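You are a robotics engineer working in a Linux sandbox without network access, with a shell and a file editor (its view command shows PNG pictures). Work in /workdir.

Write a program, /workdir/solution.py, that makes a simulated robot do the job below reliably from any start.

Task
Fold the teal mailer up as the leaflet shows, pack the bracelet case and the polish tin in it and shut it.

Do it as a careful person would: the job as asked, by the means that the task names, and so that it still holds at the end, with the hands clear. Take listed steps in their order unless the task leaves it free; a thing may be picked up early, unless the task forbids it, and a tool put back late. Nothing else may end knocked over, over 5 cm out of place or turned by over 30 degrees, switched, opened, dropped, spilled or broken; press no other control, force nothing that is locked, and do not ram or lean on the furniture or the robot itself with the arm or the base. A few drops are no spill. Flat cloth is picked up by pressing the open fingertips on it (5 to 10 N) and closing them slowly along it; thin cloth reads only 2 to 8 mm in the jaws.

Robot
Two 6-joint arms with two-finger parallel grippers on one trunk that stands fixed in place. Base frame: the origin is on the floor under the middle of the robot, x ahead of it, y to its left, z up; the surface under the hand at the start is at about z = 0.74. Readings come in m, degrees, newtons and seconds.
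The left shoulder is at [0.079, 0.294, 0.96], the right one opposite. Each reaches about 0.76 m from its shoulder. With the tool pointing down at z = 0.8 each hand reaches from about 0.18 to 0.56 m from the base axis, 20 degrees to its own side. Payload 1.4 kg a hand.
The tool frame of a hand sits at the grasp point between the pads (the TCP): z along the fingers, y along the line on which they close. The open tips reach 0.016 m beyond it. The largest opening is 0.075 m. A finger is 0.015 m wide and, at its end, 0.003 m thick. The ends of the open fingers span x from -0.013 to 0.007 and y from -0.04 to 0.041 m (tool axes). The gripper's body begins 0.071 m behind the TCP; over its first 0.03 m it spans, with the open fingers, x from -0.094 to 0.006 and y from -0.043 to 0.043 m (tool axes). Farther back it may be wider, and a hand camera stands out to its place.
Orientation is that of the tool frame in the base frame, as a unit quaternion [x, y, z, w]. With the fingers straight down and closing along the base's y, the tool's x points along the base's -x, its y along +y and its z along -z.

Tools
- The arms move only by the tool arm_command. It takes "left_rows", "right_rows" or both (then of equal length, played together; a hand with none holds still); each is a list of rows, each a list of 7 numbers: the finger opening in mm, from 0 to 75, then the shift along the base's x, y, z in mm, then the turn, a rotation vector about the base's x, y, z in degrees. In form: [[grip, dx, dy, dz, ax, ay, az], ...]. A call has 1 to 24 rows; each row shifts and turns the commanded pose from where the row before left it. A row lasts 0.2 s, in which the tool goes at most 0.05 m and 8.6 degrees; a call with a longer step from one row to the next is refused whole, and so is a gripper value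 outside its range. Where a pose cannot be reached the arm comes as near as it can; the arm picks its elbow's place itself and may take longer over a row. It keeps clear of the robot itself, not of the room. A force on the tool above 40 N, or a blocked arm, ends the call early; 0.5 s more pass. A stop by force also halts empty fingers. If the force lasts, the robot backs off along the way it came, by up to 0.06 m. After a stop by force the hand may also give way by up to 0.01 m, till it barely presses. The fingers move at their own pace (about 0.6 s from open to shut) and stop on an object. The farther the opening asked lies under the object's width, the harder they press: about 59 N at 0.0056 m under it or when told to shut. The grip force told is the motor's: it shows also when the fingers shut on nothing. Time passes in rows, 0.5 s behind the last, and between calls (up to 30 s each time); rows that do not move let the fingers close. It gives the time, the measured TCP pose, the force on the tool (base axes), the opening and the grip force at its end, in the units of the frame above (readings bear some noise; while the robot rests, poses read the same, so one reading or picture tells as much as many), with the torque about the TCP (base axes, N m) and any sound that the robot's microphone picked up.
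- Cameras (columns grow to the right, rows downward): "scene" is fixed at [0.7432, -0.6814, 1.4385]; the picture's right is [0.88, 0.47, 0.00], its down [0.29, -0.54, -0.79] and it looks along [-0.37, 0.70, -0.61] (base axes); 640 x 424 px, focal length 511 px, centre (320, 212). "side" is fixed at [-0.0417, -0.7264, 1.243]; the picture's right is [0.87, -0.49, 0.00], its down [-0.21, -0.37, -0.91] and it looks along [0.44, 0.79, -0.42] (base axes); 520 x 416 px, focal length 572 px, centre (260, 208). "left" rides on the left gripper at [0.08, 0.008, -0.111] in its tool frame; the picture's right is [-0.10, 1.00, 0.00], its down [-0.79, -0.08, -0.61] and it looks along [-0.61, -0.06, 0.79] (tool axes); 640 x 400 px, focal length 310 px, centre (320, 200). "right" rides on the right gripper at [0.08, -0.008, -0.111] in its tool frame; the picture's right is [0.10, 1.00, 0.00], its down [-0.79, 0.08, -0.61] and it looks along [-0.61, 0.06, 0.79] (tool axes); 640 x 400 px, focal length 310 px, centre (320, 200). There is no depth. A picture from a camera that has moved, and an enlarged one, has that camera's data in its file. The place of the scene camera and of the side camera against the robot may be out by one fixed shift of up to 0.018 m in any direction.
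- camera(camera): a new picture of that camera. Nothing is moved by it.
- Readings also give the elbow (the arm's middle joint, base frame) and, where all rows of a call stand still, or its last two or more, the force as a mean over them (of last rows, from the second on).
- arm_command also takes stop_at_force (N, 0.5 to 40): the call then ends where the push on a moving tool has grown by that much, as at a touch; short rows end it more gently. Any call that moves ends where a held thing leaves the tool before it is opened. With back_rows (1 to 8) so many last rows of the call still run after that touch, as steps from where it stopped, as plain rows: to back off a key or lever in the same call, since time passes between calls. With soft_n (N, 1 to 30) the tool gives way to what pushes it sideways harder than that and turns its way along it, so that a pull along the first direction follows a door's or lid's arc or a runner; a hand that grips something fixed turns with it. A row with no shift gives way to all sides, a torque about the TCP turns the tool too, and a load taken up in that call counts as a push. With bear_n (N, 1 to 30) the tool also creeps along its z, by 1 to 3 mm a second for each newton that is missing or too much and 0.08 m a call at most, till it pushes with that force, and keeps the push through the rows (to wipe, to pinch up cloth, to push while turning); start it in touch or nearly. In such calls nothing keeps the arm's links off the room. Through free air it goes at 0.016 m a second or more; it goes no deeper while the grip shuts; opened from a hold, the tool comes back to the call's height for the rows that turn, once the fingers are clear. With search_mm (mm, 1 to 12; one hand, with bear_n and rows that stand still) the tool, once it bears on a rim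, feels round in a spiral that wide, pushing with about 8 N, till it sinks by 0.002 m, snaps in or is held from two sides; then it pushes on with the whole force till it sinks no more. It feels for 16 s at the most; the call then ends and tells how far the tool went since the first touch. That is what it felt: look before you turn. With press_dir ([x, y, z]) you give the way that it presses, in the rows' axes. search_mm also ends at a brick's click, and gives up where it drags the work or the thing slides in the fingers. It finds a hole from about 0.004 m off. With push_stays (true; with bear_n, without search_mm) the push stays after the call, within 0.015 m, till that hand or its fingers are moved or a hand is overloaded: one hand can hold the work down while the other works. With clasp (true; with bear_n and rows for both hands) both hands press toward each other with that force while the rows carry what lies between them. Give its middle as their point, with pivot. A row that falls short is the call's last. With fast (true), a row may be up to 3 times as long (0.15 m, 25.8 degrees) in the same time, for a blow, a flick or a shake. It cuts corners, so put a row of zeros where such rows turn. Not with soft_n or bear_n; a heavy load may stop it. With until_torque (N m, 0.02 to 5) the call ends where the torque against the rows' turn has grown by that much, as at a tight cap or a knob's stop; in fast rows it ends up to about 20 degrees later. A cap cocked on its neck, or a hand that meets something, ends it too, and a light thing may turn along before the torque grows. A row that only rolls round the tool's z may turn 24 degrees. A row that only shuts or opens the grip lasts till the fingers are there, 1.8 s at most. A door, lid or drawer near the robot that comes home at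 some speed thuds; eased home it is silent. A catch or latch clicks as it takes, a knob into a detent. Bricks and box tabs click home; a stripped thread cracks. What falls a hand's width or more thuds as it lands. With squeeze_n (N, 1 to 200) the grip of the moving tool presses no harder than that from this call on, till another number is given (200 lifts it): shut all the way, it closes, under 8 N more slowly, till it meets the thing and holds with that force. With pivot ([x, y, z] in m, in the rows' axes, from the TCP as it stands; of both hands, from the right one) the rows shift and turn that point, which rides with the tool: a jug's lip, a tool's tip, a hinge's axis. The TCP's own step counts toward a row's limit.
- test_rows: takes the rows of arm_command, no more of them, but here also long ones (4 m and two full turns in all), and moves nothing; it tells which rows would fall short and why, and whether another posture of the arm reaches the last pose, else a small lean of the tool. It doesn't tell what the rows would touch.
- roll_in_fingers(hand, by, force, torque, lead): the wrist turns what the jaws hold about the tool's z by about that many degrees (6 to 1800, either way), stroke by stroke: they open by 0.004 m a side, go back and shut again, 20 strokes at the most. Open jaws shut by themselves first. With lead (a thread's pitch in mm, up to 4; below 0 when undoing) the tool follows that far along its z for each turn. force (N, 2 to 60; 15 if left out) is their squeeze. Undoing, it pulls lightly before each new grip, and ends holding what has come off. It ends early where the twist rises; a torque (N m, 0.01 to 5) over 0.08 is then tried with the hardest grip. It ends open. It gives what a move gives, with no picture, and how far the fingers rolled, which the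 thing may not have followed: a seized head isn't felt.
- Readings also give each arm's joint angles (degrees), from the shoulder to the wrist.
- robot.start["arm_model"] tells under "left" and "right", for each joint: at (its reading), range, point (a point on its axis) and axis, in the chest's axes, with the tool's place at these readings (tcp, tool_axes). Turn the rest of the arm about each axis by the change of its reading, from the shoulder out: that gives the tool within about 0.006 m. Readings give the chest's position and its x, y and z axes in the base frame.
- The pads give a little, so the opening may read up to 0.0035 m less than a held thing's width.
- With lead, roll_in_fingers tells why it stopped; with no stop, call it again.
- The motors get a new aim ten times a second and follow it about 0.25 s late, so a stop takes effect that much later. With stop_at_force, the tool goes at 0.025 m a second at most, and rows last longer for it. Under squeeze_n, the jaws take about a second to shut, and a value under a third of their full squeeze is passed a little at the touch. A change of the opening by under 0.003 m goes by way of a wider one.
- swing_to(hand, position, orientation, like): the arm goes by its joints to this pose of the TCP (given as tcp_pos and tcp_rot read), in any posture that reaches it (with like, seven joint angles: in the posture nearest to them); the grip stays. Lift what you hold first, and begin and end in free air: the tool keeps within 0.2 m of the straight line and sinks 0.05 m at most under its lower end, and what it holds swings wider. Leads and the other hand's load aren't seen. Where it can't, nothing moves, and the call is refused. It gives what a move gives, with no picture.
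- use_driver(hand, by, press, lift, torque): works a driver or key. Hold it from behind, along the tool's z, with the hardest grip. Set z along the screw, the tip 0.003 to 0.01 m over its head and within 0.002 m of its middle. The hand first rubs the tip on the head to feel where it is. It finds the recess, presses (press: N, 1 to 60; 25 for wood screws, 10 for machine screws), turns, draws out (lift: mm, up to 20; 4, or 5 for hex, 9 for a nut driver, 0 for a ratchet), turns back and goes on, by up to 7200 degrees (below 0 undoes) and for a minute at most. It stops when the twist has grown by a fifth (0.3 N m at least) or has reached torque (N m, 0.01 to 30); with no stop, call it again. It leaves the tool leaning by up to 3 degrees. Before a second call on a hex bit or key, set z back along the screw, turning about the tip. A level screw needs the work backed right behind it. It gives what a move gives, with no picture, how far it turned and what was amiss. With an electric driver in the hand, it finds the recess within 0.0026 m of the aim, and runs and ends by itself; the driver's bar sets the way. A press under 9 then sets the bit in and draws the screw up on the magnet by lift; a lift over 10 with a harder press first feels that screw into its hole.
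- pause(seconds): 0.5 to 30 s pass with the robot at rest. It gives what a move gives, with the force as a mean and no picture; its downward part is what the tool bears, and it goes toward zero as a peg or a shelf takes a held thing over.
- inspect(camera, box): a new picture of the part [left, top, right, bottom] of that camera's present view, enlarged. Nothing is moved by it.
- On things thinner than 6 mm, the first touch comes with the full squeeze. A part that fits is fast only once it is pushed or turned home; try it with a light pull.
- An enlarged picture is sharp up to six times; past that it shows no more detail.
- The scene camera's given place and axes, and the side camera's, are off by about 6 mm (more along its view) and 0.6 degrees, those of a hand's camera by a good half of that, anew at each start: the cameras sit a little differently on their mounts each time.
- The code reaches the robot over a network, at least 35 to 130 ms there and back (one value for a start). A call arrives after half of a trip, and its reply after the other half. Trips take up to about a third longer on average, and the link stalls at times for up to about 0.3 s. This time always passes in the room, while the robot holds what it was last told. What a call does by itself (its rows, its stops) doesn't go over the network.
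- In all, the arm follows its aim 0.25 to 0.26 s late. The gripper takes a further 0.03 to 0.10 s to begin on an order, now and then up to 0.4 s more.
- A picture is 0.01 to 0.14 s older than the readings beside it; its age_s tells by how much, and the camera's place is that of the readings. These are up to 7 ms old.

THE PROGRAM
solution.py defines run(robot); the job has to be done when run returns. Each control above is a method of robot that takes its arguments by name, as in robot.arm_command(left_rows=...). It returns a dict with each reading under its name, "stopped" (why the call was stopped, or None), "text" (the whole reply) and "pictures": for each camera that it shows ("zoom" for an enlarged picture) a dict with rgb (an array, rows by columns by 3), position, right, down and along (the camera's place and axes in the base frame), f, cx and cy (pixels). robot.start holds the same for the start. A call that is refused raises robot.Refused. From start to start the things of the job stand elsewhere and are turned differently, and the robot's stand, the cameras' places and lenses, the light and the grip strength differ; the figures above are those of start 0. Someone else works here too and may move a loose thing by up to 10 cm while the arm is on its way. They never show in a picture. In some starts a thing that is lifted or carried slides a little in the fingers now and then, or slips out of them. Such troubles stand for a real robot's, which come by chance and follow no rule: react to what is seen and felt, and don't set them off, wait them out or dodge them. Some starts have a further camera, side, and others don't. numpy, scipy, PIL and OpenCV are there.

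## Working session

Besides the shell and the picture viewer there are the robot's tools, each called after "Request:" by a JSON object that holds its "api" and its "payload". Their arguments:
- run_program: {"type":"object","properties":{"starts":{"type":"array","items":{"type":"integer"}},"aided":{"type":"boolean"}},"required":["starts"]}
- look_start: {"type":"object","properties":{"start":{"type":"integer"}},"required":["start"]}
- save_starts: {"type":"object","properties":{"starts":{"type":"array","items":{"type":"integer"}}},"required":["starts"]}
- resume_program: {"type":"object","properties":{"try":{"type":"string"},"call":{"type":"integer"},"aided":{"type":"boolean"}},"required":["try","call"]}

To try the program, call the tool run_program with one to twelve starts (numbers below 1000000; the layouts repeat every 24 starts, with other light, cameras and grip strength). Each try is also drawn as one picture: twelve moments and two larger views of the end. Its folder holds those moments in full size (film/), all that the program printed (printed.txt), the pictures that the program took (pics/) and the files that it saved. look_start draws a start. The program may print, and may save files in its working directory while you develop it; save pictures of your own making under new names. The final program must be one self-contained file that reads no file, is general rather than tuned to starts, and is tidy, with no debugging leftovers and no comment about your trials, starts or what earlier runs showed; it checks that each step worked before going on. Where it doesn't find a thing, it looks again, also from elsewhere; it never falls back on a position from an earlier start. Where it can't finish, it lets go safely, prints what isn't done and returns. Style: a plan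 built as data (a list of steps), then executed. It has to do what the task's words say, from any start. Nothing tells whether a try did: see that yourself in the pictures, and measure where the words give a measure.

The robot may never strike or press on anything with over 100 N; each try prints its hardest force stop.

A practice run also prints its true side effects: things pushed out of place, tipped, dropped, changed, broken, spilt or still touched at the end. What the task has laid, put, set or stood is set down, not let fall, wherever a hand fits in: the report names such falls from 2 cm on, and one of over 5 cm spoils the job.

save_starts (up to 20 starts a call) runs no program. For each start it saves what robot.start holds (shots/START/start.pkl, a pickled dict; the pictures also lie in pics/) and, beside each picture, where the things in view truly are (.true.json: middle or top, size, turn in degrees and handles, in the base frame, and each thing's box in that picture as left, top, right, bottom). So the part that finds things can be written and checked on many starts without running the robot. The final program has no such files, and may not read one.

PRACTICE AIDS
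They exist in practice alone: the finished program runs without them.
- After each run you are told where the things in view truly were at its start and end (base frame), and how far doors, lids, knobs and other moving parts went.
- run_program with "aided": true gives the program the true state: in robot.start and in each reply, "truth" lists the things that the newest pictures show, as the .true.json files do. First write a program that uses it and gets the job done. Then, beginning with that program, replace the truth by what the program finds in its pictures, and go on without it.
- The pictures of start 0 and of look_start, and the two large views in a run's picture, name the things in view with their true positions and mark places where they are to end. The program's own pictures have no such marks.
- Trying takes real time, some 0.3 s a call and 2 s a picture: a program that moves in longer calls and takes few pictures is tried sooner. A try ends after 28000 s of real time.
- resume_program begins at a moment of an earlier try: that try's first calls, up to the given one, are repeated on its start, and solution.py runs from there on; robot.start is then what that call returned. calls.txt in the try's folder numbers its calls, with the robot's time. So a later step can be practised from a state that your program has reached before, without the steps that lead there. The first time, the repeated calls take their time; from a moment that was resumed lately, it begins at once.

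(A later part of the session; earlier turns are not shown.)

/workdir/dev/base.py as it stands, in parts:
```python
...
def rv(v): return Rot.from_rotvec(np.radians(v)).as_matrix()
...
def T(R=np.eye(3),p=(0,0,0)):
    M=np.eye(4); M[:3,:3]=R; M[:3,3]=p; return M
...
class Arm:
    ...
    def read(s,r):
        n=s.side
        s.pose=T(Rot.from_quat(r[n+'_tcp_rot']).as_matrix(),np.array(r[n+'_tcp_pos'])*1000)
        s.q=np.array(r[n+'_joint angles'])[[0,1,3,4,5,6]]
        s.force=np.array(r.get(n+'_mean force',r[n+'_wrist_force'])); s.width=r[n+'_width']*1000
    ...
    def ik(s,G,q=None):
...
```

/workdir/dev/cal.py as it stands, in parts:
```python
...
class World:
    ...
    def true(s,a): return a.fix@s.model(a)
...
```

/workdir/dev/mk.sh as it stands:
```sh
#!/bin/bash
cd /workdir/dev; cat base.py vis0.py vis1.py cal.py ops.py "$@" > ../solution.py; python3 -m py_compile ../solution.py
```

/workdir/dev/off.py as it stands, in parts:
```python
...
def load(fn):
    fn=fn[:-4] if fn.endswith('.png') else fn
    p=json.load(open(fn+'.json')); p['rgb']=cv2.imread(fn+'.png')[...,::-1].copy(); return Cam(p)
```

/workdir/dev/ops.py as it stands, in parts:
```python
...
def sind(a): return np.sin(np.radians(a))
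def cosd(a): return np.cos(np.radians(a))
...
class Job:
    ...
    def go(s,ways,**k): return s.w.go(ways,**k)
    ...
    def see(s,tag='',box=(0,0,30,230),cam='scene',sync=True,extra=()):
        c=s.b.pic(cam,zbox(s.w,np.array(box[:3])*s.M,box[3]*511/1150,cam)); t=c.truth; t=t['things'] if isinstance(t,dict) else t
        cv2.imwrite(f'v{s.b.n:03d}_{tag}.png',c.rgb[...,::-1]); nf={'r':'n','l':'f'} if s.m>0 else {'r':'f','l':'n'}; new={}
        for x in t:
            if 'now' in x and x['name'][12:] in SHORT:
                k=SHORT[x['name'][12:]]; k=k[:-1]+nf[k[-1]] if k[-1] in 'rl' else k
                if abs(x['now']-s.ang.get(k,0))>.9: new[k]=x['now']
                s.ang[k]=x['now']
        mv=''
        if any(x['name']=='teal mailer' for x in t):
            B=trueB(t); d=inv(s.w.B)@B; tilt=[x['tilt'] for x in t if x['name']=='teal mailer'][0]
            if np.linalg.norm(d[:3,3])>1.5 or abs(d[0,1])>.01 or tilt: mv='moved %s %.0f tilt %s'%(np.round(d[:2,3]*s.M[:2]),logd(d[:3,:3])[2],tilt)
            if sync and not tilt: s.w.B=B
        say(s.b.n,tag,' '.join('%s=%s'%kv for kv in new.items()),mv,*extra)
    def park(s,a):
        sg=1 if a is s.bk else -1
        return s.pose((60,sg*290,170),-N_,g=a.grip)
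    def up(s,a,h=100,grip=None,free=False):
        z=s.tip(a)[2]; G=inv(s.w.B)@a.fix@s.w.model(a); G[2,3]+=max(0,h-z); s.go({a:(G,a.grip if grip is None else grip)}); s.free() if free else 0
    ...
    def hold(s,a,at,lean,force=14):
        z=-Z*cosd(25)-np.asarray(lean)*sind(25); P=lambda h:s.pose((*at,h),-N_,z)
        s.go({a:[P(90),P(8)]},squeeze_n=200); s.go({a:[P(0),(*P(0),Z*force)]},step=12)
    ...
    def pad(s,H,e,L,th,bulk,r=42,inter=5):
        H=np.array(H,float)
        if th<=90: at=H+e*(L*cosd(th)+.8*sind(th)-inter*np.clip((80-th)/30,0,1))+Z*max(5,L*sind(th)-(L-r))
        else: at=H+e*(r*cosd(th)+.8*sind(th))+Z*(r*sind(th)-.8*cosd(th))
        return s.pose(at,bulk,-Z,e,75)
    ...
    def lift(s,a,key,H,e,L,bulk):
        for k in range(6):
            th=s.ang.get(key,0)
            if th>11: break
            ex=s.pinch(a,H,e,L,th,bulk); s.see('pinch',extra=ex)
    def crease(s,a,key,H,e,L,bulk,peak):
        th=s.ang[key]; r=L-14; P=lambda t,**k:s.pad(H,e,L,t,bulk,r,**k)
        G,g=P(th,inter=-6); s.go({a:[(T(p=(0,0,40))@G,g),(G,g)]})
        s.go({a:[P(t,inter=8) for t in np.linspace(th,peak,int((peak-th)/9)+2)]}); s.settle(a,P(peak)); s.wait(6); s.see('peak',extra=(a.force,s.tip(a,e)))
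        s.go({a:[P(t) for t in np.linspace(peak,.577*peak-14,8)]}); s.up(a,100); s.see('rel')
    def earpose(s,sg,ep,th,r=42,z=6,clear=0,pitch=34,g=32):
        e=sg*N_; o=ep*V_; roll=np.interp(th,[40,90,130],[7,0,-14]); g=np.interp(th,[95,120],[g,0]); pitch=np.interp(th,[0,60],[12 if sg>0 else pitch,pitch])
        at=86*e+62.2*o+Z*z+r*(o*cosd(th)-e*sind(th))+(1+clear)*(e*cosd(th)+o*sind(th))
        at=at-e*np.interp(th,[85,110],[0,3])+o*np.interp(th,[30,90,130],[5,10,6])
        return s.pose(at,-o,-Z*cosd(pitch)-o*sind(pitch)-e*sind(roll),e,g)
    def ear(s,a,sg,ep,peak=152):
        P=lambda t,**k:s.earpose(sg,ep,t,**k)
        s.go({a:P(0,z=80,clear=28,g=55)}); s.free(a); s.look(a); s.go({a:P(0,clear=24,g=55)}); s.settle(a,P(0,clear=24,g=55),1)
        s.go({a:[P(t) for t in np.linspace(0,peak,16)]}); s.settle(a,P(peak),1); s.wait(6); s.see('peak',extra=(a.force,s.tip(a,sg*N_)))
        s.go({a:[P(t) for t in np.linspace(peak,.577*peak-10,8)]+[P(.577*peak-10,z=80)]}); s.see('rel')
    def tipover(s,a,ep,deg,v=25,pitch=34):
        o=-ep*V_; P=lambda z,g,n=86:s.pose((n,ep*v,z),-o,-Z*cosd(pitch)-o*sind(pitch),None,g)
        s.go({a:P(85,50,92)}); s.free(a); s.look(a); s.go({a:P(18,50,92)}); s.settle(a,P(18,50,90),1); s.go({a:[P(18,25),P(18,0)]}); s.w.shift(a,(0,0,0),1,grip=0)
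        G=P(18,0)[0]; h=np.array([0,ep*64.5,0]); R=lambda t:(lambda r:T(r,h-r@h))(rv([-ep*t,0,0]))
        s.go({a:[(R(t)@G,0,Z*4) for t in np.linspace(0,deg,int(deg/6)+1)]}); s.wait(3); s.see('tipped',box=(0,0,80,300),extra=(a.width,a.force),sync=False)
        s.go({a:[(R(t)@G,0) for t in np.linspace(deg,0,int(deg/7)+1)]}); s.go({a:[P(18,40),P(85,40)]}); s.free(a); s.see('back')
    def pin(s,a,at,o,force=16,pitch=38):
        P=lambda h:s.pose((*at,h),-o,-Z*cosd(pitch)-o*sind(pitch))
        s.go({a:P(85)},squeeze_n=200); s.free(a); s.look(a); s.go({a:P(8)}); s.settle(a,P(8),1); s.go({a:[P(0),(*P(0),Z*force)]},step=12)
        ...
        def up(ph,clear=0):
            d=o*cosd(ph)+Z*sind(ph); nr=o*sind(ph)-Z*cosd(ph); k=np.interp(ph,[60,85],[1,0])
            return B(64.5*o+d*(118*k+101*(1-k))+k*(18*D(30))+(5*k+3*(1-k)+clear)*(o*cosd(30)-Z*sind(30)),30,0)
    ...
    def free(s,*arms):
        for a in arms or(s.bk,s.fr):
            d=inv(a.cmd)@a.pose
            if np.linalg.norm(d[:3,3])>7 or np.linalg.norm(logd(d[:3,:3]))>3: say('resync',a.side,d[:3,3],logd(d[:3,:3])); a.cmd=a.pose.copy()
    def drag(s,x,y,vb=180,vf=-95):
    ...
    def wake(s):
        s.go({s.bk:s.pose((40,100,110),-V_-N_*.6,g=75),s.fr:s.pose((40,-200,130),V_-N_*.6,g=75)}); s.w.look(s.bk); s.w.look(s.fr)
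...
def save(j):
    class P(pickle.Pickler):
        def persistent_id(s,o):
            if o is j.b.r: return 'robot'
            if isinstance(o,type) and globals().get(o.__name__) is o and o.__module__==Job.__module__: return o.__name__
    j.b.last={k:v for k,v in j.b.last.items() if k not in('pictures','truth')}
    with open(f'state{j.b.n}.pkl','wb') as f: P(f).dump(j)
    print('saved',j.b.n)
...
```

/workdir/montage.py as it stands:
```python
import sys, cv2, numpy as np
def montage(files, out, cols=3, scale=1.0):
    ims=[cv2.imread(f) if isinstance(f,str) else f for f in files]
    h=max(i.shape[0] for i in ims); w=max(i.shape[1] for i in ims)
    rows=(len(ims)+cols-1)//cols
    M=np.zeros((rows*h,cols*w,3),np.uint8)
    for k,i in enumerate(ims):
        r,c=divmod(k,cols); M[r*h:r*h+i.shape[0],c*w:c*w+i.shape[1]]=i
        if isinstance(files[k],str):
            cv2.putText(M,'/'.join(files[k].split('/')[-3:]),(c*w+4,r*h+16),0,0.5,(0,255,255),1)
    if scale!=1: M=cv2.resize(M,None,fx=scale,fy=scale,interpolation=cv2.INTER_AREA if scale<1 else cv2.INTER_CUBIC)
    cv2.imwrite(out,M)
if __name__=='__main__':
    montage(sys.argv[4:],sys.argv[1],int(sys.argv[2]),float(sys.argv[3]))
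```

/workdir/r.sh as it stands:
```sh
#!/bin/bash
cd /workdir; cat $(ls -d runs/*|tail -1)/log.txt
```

```bash
cd /workdir; ./r.sh | cut -c1-150 | head -22; cat > dat.sh <<'E'
#!/bin/bash
cd /workdir; python3 - $1 $2 $(ls -d runs/*|tail -1) <<'P'
import numpy as np,sys
np.set_printoptions(precision=0,suppress=True,linewidth=200)
for l in open(sys.argv[3]+'/data.txt'):
    n,side,cmd,pose,q,F,tq=eval(l); cmd,pose=np.array(cmd),np.array(pose); t=lambda M:M[:3,3]+16*M[:3,2]
    if int(sys.argv[1])<=n<=int(sys.argv[2]): print(n,side[0],t(cmd),t(pose),np.array(q),np.array(F))
P
E
chmod +x dat.sh; ./dat.sh 78 87; ./dat.sh 102 111; python3 montage.py pics/m.png 3 0.7 $(ls runs/038*/v*.png | head -9)
```

```text
look right 240 0.6 [4.5 5.5 0.2] [ 0.1  0.  -0.7]
85 peak Sn=114.3 moved [ 5. -9.] -4 tilt 0 [ -3.  -15.3   9.7] [100.5  90.6   4.3]
87 rel F=0.9 Ebn=4.9 Sn=87.7 B=-1.0 moved [-16.   4.] 4 tilt 1
look right 169 0.3 [22.2 -3.  -2.1] [-1.3 -0.3 -3.8]
95 peak Ebf=144.3 Sf=81.2 moved [-16.   5.] 4 tilt 0 [-1.3 -1.2  0.6] [-61.   30.7   5.9]
97 rel Ebf=86.8 Sf=73.9 
resync left [1.4 4.3 6.7] [-0.3  0.4  0.2]
resync left [-2.   2.1 -6.4] [ 0.2 -0.5 -0.6]
look left 202 0.4 [-1.6  2.1 -0.1] [-0.4  0.6 -0.5]
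109 peak Ebn=1.3 Sn=116.9 moved [ 6. 10.] 5 tilt 0 [-3.3 16.1 14.2] [ 95.9 -76.4  14.8]
111 rel Efn=33.8 B=1.2 L=11.7 F=-3.4 Sn=97.2 moved [-2.  2.] 0 tilt 13
look left 112 0.3 [13.2  7.7  2.3] [1.  5.  2.2]
119 peak Eff=12.2 B=-0.1 L=0.1 F=0.2 Sf=91.6 moved [-11.   6.] -6 tilt 0 [ 5.5 16.7 12.2] [-92.9 -84.   17.8]
121 rel Eff=21.1 Sf=87.3 Efn=12.7 
resync left [4.8 1.3 5.3] [-0.3  0.9  0.4]
look right 114 0.4 [-23.2  -4.4  -7.4] [2.  0.5 4.5]
132 tipped Sn=89.7 F=1.8 B=-2.0 T=12.4 I=4.9 Sf=85.8 L=-0.6 moved [ -1. -34.] -1 tilt 19 1.2 [-2.  -6.2  7.8]
135 back Sn=87.4 B=0.2 F=-0.6 T=0.7 I=0.8 moved [  5. -18.] 0 tilt 0
look right 159 0.4 [ 9.7 14.2  7.4] [-0.5  0.   0.4]
resync left [ 4.  -5.4 -4.4] [-0.1 -0.6  0. ]
look left 85 0.2 [ -0.1 -22.1   5.3] [ 0.1 -4.5 -0.7]
78 r [ 265. -145.  823.] [ 265. -145.  824.] [ 40.  -1. 139.  28.  85. -44.] [ 1. -1.  2.]
80 r [ 273. -140.  750.] [ 274. -138.  752.] [ 40.  14. 144.   7.  85. -46.] [0. 0. 3.]
81 r [ 272. -142.  748.] [ 273. -141.  749.] [ 40.  15. 145.   6.  85. -46.] [-0.  0.  3.]
82 r [296. -63. 749.] [ 262. -127.  748.] [ 28.  31. 123.  33.  62. -49.] [  1. -16.  11.]
83 r [302. -50. 750.] [ 258. -121.  746.] [ 30.  33. 121.  34.  62. -47.] [ -3. -16.  10.]
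86 r [ 317. -101.  822.] [313. -97. 822.] [ 29.   8. 135.  16.  62. -48.] [-0.  0. -2.]
102 l [295.  76. 825.] [296.  75. 831.] [ 49.  13. 121.  33.  90. -45.] [0. 1. 1.]
104 l [297.  78. 749.] [297.  76. 748.] [ 49.  26. 128.  13.  90. -46.] [-1.  1.  2.]
105 l [296.  81. 750.] [297.  78. 747.] [ 48.  26. 128.  14.  90. -46.] [ 1. -1. -1.]
106 l [315.   1. 739.] [285.  53. 749.] [ 36.  39. 107.  38.  60. -46.] [ 2. 15. 14.]
107 l [322. -11. 737.] [282.  48. 749.] [ 37.  42. 103.  41.  60. -46.] [-2. 15. 15.]
110 l [338.  37. 817.] [322.  39. 808.] [ 38.  18. 123.  17.  67. -45.] [-3. -1. -3.]
```

View /workdir/pics/m.png

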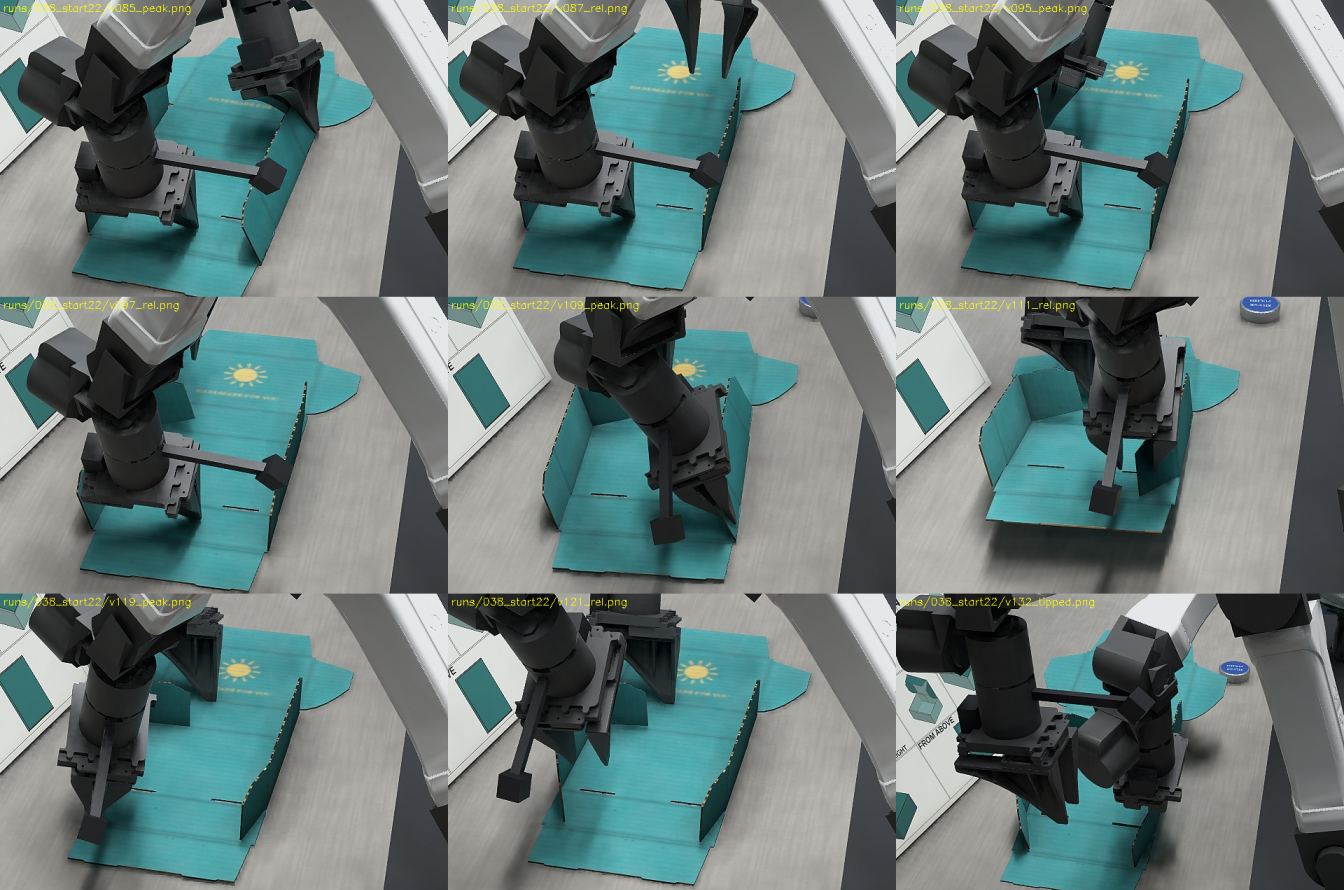

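```bash
cd /workdir; python3 - <<'E'
import json,glob,numpy as np
edge=[275,270,304,304,304,233,350,312,279,312,283,275,245,262,254,300,245,241,220,207,283,250,190,258]
for i in range(24):
    D={}
    for f in glob.glob(f'shots/{i}/pics/*.true.json'):
        for t in json.load(open(f))['things']: D[t['name']]=t
    f=lambda t:'(%d,%d,%d)'%(t['centre'][0]*1000,t['centre'][1]*1000,t.get('yaw',0))
    m=[k for k in D if k.endswith('mailer')][0]
    o=[k[:10]+f(t) for k,t in D.items() if 'mailer' not in k and k not in('leaflet','bracelet case','polish tin') and 'centre' in t]
    print(i,edge[i],'M',f(D[m]),'L',f(D['leaflet']) if 'leaflet' in D else '-','C',f(D['bracelet case']) if 'bracelet case' in D else '-','T',f(D['polish tin']) if 'polish tin' in D else '-',*o)
    if 'leaflet' in D: L=D['leaflet']
print(L)
E
```

```text
0 275 M (433,14,171) L - C (419,403,59) T (448,-279,-34) copper fac(450,-600,-90)
1 270 M (475,-143,146) L - C (651,157,-69) T (382,-392,131)
2 304 M (498,6,172) L - C (462,305,80) T (323,-316,-149)
3 304 M (488,-144,168) L - C (516,311,-57) T (368,-356,-71)
4 304 M (482,81,165) L - C (533,311,-148) T (366,-295,25)
5 233 M (370,46,-3) L - C (614,385,66) T (549,-308,100)
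6 350 M (503,14,158) L - C (576,343,15) T (442,-440,-177)
7 312 M (482,-27,160) L - C (528,293,-37) T (570,-374,-124) copper fac(500,-700,-90)
8 279 M (421,46,167) L - C (548,357,-2) T (363,-313,94)
9 312 M (504,-74,18) L - C (656,294,42) T (496,-424,-58) copper fac(500,-650,-90) straight b(392,-797,86)
10 283 M (444,77,-164) L - C (458,427,-10) T (344,-245,-66)
11 275 M (440,57,152) L - C (532,421,91) T (422,-312,-91)
12 245 M (465,-106,-22) L - C (559,333,-121) T (396,-386,-83)
13 262 M (457,171,147) L - C (523,462,-21) T (417,-217,-151)
14 254 M (472,66,-159) L - C (441,301,9) T (437,-324,-73)
15 300 M (464,-172,0) L - C (431,302,-16) T (495,-390,-136) copper fac(500,-700,-90) straight b(547,-847,87) wavy coppe(441,-852,89)
16 245 M (415,28,149) L - C (403,366,-160) T (492,-329,142)
17 241 M (461,-88,179) L - C (386,277,-88) T (333,-488,-179)
18 220 M (340,120,167) L - C (352,353,166) T (365,-271,-178)
19 207 M (336,-18,28) L - C (529,441,-48) T (295,-328,140)
20 283 M (469,75,174) L - C (567,364,168) T (384,-290,31)
21 250 M (383,-30,-144) L - C (354,333,-7) T (476,-294,5) copper fac(400,-650,-90)
22 190 M (390,-61,-179) L - C (285,264,-115) T (242,-418,7)
23 258 M (421,-35,151) L - C (535,297,-132) T (511,-408,36)Traceback (most recent call last):
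  File "<stdin>", line 12, in <module>
NameError: name 'L' is not defined
```

```bash
cd /workdir
python3 - <<'E'
p='/workdir/dev/ops.py'; s=open(p).read()
s=s.replace("; pitch=np.interp(th,[0,60],[12 if sg>0 else pitch,pitch])","; r=np.interp(th,[40,110],[52,44])")
s=s.replace("if sync and not tilt: s.w.B=B","if sync and tilt<4: s.w.B=B")
open(p,'w').write(s)
E
cat > dev/e22.py <<'E'
def sides(j):
    a,h=j.fr,j.bk
    for sg,key in((1,'Sn'),(-1,'Sf')):
        H=(86*sg,-42,0); e=N_*sg
        j.go({h:j.park(h)}); j.free()
        j.lift(a,key,H,e,57,V_); j.up(a,60)
        j.hold(h,(-10 if sg>0 else 40,95),V_)
        j.crease(a,key,H,e,57,V_,162); j.up(h,100,free=True)
    save(j)
def ears(j):
    for ep,a,h in((-1,j.fr,j.bk),(1,j.bk,j.fr)):
        j.go({a:j.park(a)}); j.free()
        j.hold(h,(10,-ep*(100 if ep>0 else 85)),-ep*V_)
        for sg in(1,-1): j.ear(a,sg,ep)
        j.up(h,110,free=True)
    j.go({j.fr:j.park(j.fr)}); save(j)
def front(j):
    j.tipover(j.bk,-1,55); save(j)
    j.pin(j.bk,(0,25),V_); j.front(j.fr); save(j)
E
cat > dev/r1.py <<'E'
def run(robot):
    j=Job(robot); j.wake(); j.drag(400,30*j.m); sides(j); ears(j); front(j)
E
cd dev; ./mk.sh e22.py r1.py
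```

```text
(no output)
```

Request:
{"api": "run_program", "payload": {"starts": [8], "aided": true}}

```text
start 8: the program crashed; ended at 96 s after 57 calls; force stops 1, the hardest at 40 N; side effects: none; picture: runs/039_start8/film.png
truly, at the start (base frame, m): teal mailer middle [0.421, 0.046, 0.741], turned 167.0 degrees; bracelet case middle [0.548, 0.357, 0.748], turned -2.0 degrees; teal mailer inside top [0.421, 0.045, 0.742], turned 167.0 degrees; polish tin middle [0.363, -0.313, 0.748], turned 94.0 degrees; teal mailer right front ear middle [0.331, 0.161, 0.741], turned to -0.0 degrees (shut 90.0, open 0.0); teal mailer right lid wing middle [0.277, -0.111, 0.741], turned to 0.0 degrees (shut 90.0, open 0.0); teal mailer right back ear middle [0.289, -0.017, 0.741], turned to 0.0 degrees (shut 90.0, open 0.0); teal mailer right side middle [0.309, 0.072, 0.741], turned to -0.0 degrees (shut 90.0, open 0.0); teal mailer lid middle [0.379, -0.132, 0.741], turned to -0.0 degrees (shut 90.0, open 0.0); teal mailer back wall middle [0.399, -0.045, 0.741], turned to -0.0 degrees (shut 90.0, open 0.0); teal mailer front wall middle [0.442, 0.137, 0.741], turned to -0.0 degrees (shut 90.0, open 0.0); teal mailer wall top middle [0.449, 0.167, 0.741], turned to -0.0 degrees (shut 90.0, open 0.0); teal mailer inner wall middle [0.456, 0.196, 0.741], turned to -0.0 degrees (shut 90.0, open 0.0); teal mailer lid flap middle [0.359, -0.215, 0.741], turned to -0.0 degrees (shut 90.0, open 0.0); teal mailer left lid wing middle [0.479, -0.159, 0.741], turned to 0.0 degrees (shut 90.0, open 0.0); teal mailer left back ear middle [0.511, -0.069, 0.741], turned to 0.0 degrees (shut 90.0, open 0.0)
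truly, at the end (base frame, m): teal mailer middle [0.398, 0.037, 0.741], turned 177.0 degrees; bracelet case middle [0.548, 0.357, 0.748], turned -2.0 degrees; teal mailer inside top [0.398, 0.036, 0.742], turned 177.0 degrees; polish tin middle [0.363, -0.313, 0.748], turned 94.0 degrees; teal mailer left side middle [0.512, 0.031, 0.741], turned to -0.1 degrees (shut 90.0, open 0.0); teal mailer left front ear middle [0.517, 0.122, 0.741], turned to 0.9 degrees (shut 90.0, open 0.0); teal mailer front wall middle [0.403, 0.13, 0.741], turned to 0.0 degrees (shut 90.0, open 0.0); teal mailer left back ear middle [0.507, -0.061, 0.741], turned to 0.7 degrees (shut 90.0, open 0.0); teal mailer wall top middle [0.405, 0.161, 0.741], turned to 0.2 degrees (shut 90.0, open 0.0); teal mailer inner wall middle [0.407, 0.191, 0.741], turned to 0.1 degrees (shut 90.0, open 0.0); teal mailer back wall middle [0.393, -0.056, 0.741], turned to -0.0 degrees (shut 90.0, open 0.0); teal mailer right side middle [0.308, 0.042, 0.769], turned to 82.8 degrees (shut 90.0, open 0.0); teal mailer lid flap middle [0.383, -0.231, 0.741], turned to 0.2 degrees (shut 90.0, open 0.0); teal mailer right front ear middle [0.313, 0.133, 0.769], turned to -1.1 degrees (shut 90.0, open 0.0); teal mailer left lid wing middle [0.491, -0.155, 0.741], turned to 0.2 degrees (shut 90.0, open 0.0); teal mailer right lid wing middle [0.284, -0.143, 0.741], turned to 0.1 degrees (shut 90.0, open 0.0)
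truly, parts that move: teal mailer right front ear turns from 90 (shut) to 0 (open) degrees: -0 at the start, -4.5 to 0.1 on the way, -1.1 at the end; teal mailer right lid wing turns from 90 (shut) to 0 (open) degrees: 0 at the start, 0 to 0.1 on the way, 0.1 at the end; teal mailer right back ear turns from 90 (shut) to 0 (open) degrees: 0 at the start, -4.6 to 0 on the way, -1.1 at the end; teal mailer right side turns from 90 (shut) to 0 (open) degrees: -0 at the start, -0 to 141.7 on the way, 82.8 at the end; teal mailer lid turns from 90 (shut) to 0 (open) degrees: -0 at the start, -0 to 0.3 on the way, 0 at the end; teal mailer back wall turns from 90 (shut) to 0 (open) degrees: -0 at the start, -0.3 to -0 on the way, -0 at the end; teal mailer front wall turns from 90 (shut) to 0 (open) degrees: -0 at the start, -0 to 0.1 on the way, 0 at the end; teal mailer wall top turns from 90 (shut) to 0 (open) degrees: -0 at the start, -0 to 0.3 on the way, 0.2 at the end
ure; short by 0.008 m and 3.0 degrees)
resync left [ 2.8 -3.5 -6.9] [-3.2  0.1 -0.3]
53 pinch  moved [0. 0.] 1 tilt 0 [-1.8 -1.9 19.3] 57.7 5.6 56.1 0.1 [-5.2  4.1 25.1] [-16.4  13.9   6.4]
  [54] left hand out of reach, approached as far as the arm can: row 5 (row 5: the arm can't take that pose from this posture; short by 0.008 m and 4.0 degrees)
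  [57] left hand out of reach, approached as far as the arm can: row 2 (row 2: the arm can't take that pose from this posture; short by 0.009 m and 0.0 degrees) | stopped in row 3 (left hand): the force on the tool passed its limit at 40 N (the readings are from afte
Traceback (most recent call last):
  File "solution.py", line 468, in run
    j=Job(robot); j.wake(); j.drag(400,30*j.m); sides(j); ears(j); front(j)
                                                ~~~~~^^^
  File "solution.py", line 453, in sides
    j.lift(a,key,H,e,57,V_); j.up(a,60)
    ~~~~~~^^^^^^^^^^^^^^^^^
  File "solution.py", line 375, in lift
    ex=s.pinch(a,H,e,L,th,bulk); s.see('pinch',extra=ex)
  File "solution.py", line 352, in pinch
    s.go({a:[P(0,bias,g,g),P(0,bias,g,g,Z*force)]},step=15)
    ~~~~^^^^^^^^^^^^^^^^^^^^^^^^^^^^^^^^^^^^^^^^^^^^^^^^^^^
  File "solution.py", line 318, in go
    def go(s,ways,**k): return s.w.go(ways,**k)
                               ~~~~~~^^^^^^^^^^
  File "solution.py", line 259, in go
    return s.b.go({a:[(s.aim(a,w[0],*w[2:]),w[1]) if isinstance(w,tuple) else s.aim(a,w) for w in (ws if isinstance(ws,list) else [ws])] for a,ws in ways.items()},**k)
           ~~~~~~^^^^^^^^^^^^^^^^^^^^^^^^^^^^^^^^^^^^^^^^^^^^^^^^^^^^^^^^^^^^^^^^^^^^^^^^^^^^^^^^^^^^^^^^^^^^^^^^^^^^^^^^^^^^^^^^^^^^^^^^^^^^^^^^^^^^^^^^^^^^^^^^^^^^^^
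  File "solution.py", line 84, in go
    return s.play({a:s.rows(a,w if isinstance(w,list) else [w],step,turn) for a,w in ways.items()},**k)
           ~~~~~~^^^^^^^^^^^^^^^^^^^^^^^^^^^^^^^^^^^^^^^^^^^^^^^^^^^^^^^^^^^^^^^^^^^^^^^^^^^^^^^^^^^^^^
  File "solution.py", line 79, in play
    if 'limit' in r['text']: raise RuntimeError(r['stopped'])
                             ^^^^^^^^^^^^^^^^^^^^^^^^^^^^^^^^
RuntimeError: stopped in row 3 (left hand): the force on the tool passed its limit at 40 N (the readings are from after the stop); the commanded pose is now the measured one
```

```bash
cd /workdir/dev; cat > a8.py <<'E'
for f in('base','vis0','vis1'): exec(open(f+'.py').read())
import os; os.chdir('/tmp')
exec(open('/workdir/dev/cal.py').read()); exec(open('/workdir/dev/ops.py').read())
st=pickle.load(open('/workdir/shots/0/start.pkl','rb')); A={n:Arm(n,st) for n in('left','right')}
j=Job.__new__(Job); j.m=1; j.M=np.ones(3); bk,fr=A['right'],A['left']
lo=np.array([-140,-80,38,-82,12,-112]); hi=np.array([160,110,141,82,168,112])
def ok(a,poses,x,y):
    B=T(rv([0,0,180]),[x,y,740.8]); q=a.q
    for G in poses:
        q,m=a.ik(B@G[0],q)
        if m<0 or (q<lo).any() or (q>hi).any(): return False
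    return True
def rng(name,a,poses):
    out=[]
    for x in(380,400,420,450):
        ys=[y for y in range(-220,221,20) if ok(a,poses,x,y)]
        out.append('%4d..%4d'%(ys[0],ys[-1])+('*' if len(ys)!=(ys[-1]-ys[0])//20+1 else ' ') if ys else '   ---     ')
    print('%-16s'%name,*out,sep=' | ')
def pin(H,e,L,bulk):
    H=np.array(H,float); I=H-13*e
    return [j.pose(I+Z*h,bulk,-Z*cosd(r)+e*sind(r),-e,L+17) for h,r in((30,-2.5),(-20,-2.5),(-20,36),(30,36))]+[j.pad(H,e,L,t,bulk,L-14) for t in(15,90,160)]
if __name__=='__main__':
  for sg in(1,-1):
    n='near' if sg>0 else 'far'
    rng('side fr '+n,fr,pin((86*sg,-42,0),sg*N_,57,V_)); rng('side bk '+n,bk,pin((86*sg,42,0),sg*N_,57,-V_))
    for ep,a in((-1,fr),(1,bk)): rng('ear %d '%ep+n,a,[j.earpose(sg,ep,0,z=80,clear=24,g=55),j.earpose(sg,ep,0,clear=24,g=55),j.earpose(sg,ep,90),j.earpose(sg,ep,150)])
    rng('wing '+n,bk,pin((82.3*sg,200,0),sg*N_,52,-V_))
  rng('flap',bk,pin((0,243.5,0),V_,49,-N_))
  for v in(95,): rng('hold bk',bk,[j.pose((0,v,h),-N_,-Z*cosd(25)-V_*sind(25)) for h in(90,-20)]); rng('hold fr',fr,[j.pose((0,-v,h),-N_,-Z*cosd(25)+V_*sind(25)) for h in(90,-20)])
  rng('hold fr lid',fr,[j.pose((0,150,h),-N_,-Z*cosd(25)+V_*sind(25)) for h in(90,-20)])
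  rng('tip bk',bk,[j.pose((86,v,h),-V_,-Z*cosd(p)-V_*sind(p)) for v,h,p in((-25,85,34),(-25,18,34),(-55,45,-25))])
  rng('pin bk',bk,[j.pose((0,25,h),-V_,-Z*cosd(38)-V_*sind(38)) for h in(85,-20)])
  rng('front',fr,[j.pose((0,v,h),-N_,-Z*cosd(p)+V_*sind(p)) for v,h,p in((-185,20,30),(-70,100,30),(-40,45,30),(-62,15,0),(-62,90,0))])
E
python3 a8.py
```

```text
side fr near     |   20.. 140  |   60.. 180  |  100.. 220  |    ---     
side bk near     | -140.. -20  | -180.. -60  | -220..-100  |    ---     
ear -1 near      | -220.. -80  | -220.. -60  | -200.. 180* | -180.. 200 
ear 1 near       |   80.. 220  |   60.. 220  | -180.. 200* | -200.. 180 
wing near        |    0.. 140  |  -20.. 100  | -220..  40* | -140..-140 
side fr far      |   40.. 220  |   80.. 220  |  120.. 220  |  220.. 220 
side bk far      | -220.. -40  | -220.. -80  | -220..-120  | -220..-220 
ear -1 far       | -180.. 220  | -160.. 200  | -100.. 180  |   20..  80 
ear 1 far        | -220.. 180  | -200.. 160  | -180.. 100  |  -80..   0 
wing far         | -220.. 140  | -220.. 100  | -220..  60  | -220.. -20 
flap             | -220.. 120  | -220.. 100  | -220.. 100  | -220..  60 
hold bk          | -220.. 220  | -220.. 220  | -220.. 220  | -220.. 180 
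hold fr          | -220.. 220  | -220.. 220  | -220.. 220  | -180.. 220 
hold fr lid      |  -20.. 220  |    0.. 220  |   40.. 220  |   80.. 220 
tip bk           | -120.. -80  | -220.. -80  | -220..-100  | -220..-100 
pin bk           | -220.. 220  | -220.. 220  | -220.. 220  | -220.. 180 
front            | -100.. 220  |  -80.. 220  |  -60.. 220  |  -20.. 220 
```

```bash
cd /workdir/dev; python3 - <<'E'
p='/workdir/dev/ops.py'; s=open(p).read()
a=s.index('    def earpose('); b=s.index('    def ear(')
s=s[:a]+'''    def earpose(s,sg,ep,th,z=6,clear=0,pitch=32,g=32,yaw=None):
        e=sg*N_; o=ep*V_; roll=np.interp(th,[60,110,150],[7,0,-8]); g=np.interp(th,[110,135],[g,0]); r=np.interp(th,[30,110],[55,45])
        yaw=np.interp(th,[0,60],[30 if sg>0 else 10,35]) if yaw is None else yaw
        d=lambda t:o*cosd(t)-e*sind(t); nr=lambda t:e*cosd(t)+o*sind(t)
        at=86*e+62.2*o+Z*z+r*d(th)+(1+clear+np.interp(th-yaw,[0,60,120],[0,8,7]))*nr(th)
        return s.pose(at,-d(yaw),-Z*cosd(pitch)-d(yaw)*sind(pitch)-nr(yaw)*sind(roll),nr(yaw),g)
'''+s[b:]
open(p,'w').write(s)
E
cat > a9.py <<'E'
exec(open('/workdir/dev/a8.py').read().split("if __name__")[0].replace('(380,400,420,450)','(375,390,410,430)'))
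for sg in(1,-1):
    n='near' if sg>0 else 'far'
    rng('side fr '+n,fr,pin((86*sg,-45,0),sg*N_,57,V_))
    for ep,a in((-1,fr),(1,bk)): rng('ear %d '%ep+n,a,[j.earpose(sg,ep,0,z=80,clear=24,g=55),j.earpose(sg,ep,0,clear=24,g=55),j.earpose(sg,ep,90),j.earpose(sg,ep,150)])
    rng('wing '+n,bk,pin((82.3*sg,200,0),sg*N_,52,-V_))
for p0 in(-15,0):
  rng('tip fr %d'%p0,fr,[j.pose((86,v,h),V_,-Z*cosd(p)+V_*sind(p)) for v,h,p in((-30,80,p0),(-30,18,p0),(-58,38,p0+50))])
  rng('tip bk back',bk,[j.pose((86,v,h),-V_,-Z*cosd(p)-V_*sind(p)) for v,h,p in((30,80,p0),(30,18,p0),(58,38,p0+50))])
rng('tip bk fwd',bk,[j.pose((86,v,h),-V_,-Z*cosd(p)-V_*sind(p)) for v,h,p in((0,85,38),(0,18,38),(-37,61,-12))])
for a in(bk,fr):
  for p in(0,15): rng('pack %d'%p,a,[j.pose((0,0,h),-N_,-Z*cosd(p)-N_*sind(p)) for h in(85,5)])
E
python3 a9.py
```

```text
side fr near     |    0.. 140  |   20.. 160  |   80.. 200  |  140.. 220 
ear -1 near      | -160..  60  | -160..  80  | -140..  60  | -120..  60 
ear 1 near       |  -40.. 160  |  -80.. 160  |  -60.. 140  |  -60.. 120 
wing near        |   20.. 140  |    0.. 120  |  -60..  60  | -220..   0 
side fr far      |   20.. 220  |   60.. 220  |   80.. 220  |  140.. 220 
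ear -1 far       | -200.. 220  | -180.. 220  | -160.. 220  | -120.. 220 
ear 1 far        | -220.. 220  | -220.. 180  | -220.. 160  | -220.. 120 
wing far         | -220.. 140  | -220.. 120  | -220..  80  | -220..  40 
tip fr -15       |  -60.. 220* |  -40.. 220* |  -40.. 220  |  -20.. 220 
tip bk back      | -220..  60* | -220..  40* | -220..  40  | -220..  20 
tip fr 0         | -140.. 180* | -120.. 180* | -120.. 180  | -100.. 200 
tip bk back      | -180.. 140* | -180.. 120* | -180.. 120  | -200.. 100 
tip bk fwd       |  -60..  20  | -100..   0  | -220..   0  | -220.. -20 
pack 0           | -220..  60  | -220..  40  | -220..  20  | -220.. -20 
pack 15          | -220.. 100  | -220.. 100  | -220..  80  | -220..  60 
pack 0           |  -60.. 220  |  -40.. 220  |  -20.. 220  |   20.. 220 
pack 15          | -100.. 220  | -100.. 220  |  -80.. 220  |  -60.. 220 
```

```bash
cd /workdir; ls dev; wc -l dev/*.py
```

```text
a1.py
a2.py
a3.py
a4.py
a5.py
a6.py
a7.py
a8.py
a9.py
base.py
cal.pkl
cal.py
e1.py
e10.py
e11.py
e12.py
e13.py
e14.py
e15.py
e16.py
e17.py
e18.py
e19.py
e2.py
e20.py
e21.py
e22.py
e3.py
e4.py
e5.py
e6.py
e7.py
e8.py
e9.py
mk.sh
mkr.sh
off.py
ops.py
r1.py
vis0.py
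vis1.py
   18 dev/a1.py
   22 dev/a2.py
   22 dev/a3.py
   31 dev/a4.py
   11 dev/a5.py
   12 dev/a6.py
   10 dev/a7.py
   33 dev/a8.py
   12 dev/a9.py
  104 dev/base.py
   95 dev/cal.py
   15 dev/e1.py
   16 dev/e10.py
   17 dev/e11.py
   16 dev/e12.py
   11 dev/e13.py
   12 dev/e14.py
    9 dev/e15.py
   19 dev/e16.py
   19 dev/e17.py
   16 dev/e18.py
    9 dev/e19.py
   10 dev/e2.py
   12 dev/e20.py
   10 dev/e21.py
   19 dev/e22.py
   23 dev/e3.py
   19 dev/e4.py
   21 dev/e5.py
   17 dev/e6.py
   19 dev/e7.py
   19 dev/e8.py
   27 dev/e9.py
    5 dev/off.py
  144 dev/ops.py
    2 dev/r1.py
   36 dev/vis0.py
   69 dev/vis1.py
  981 total
```

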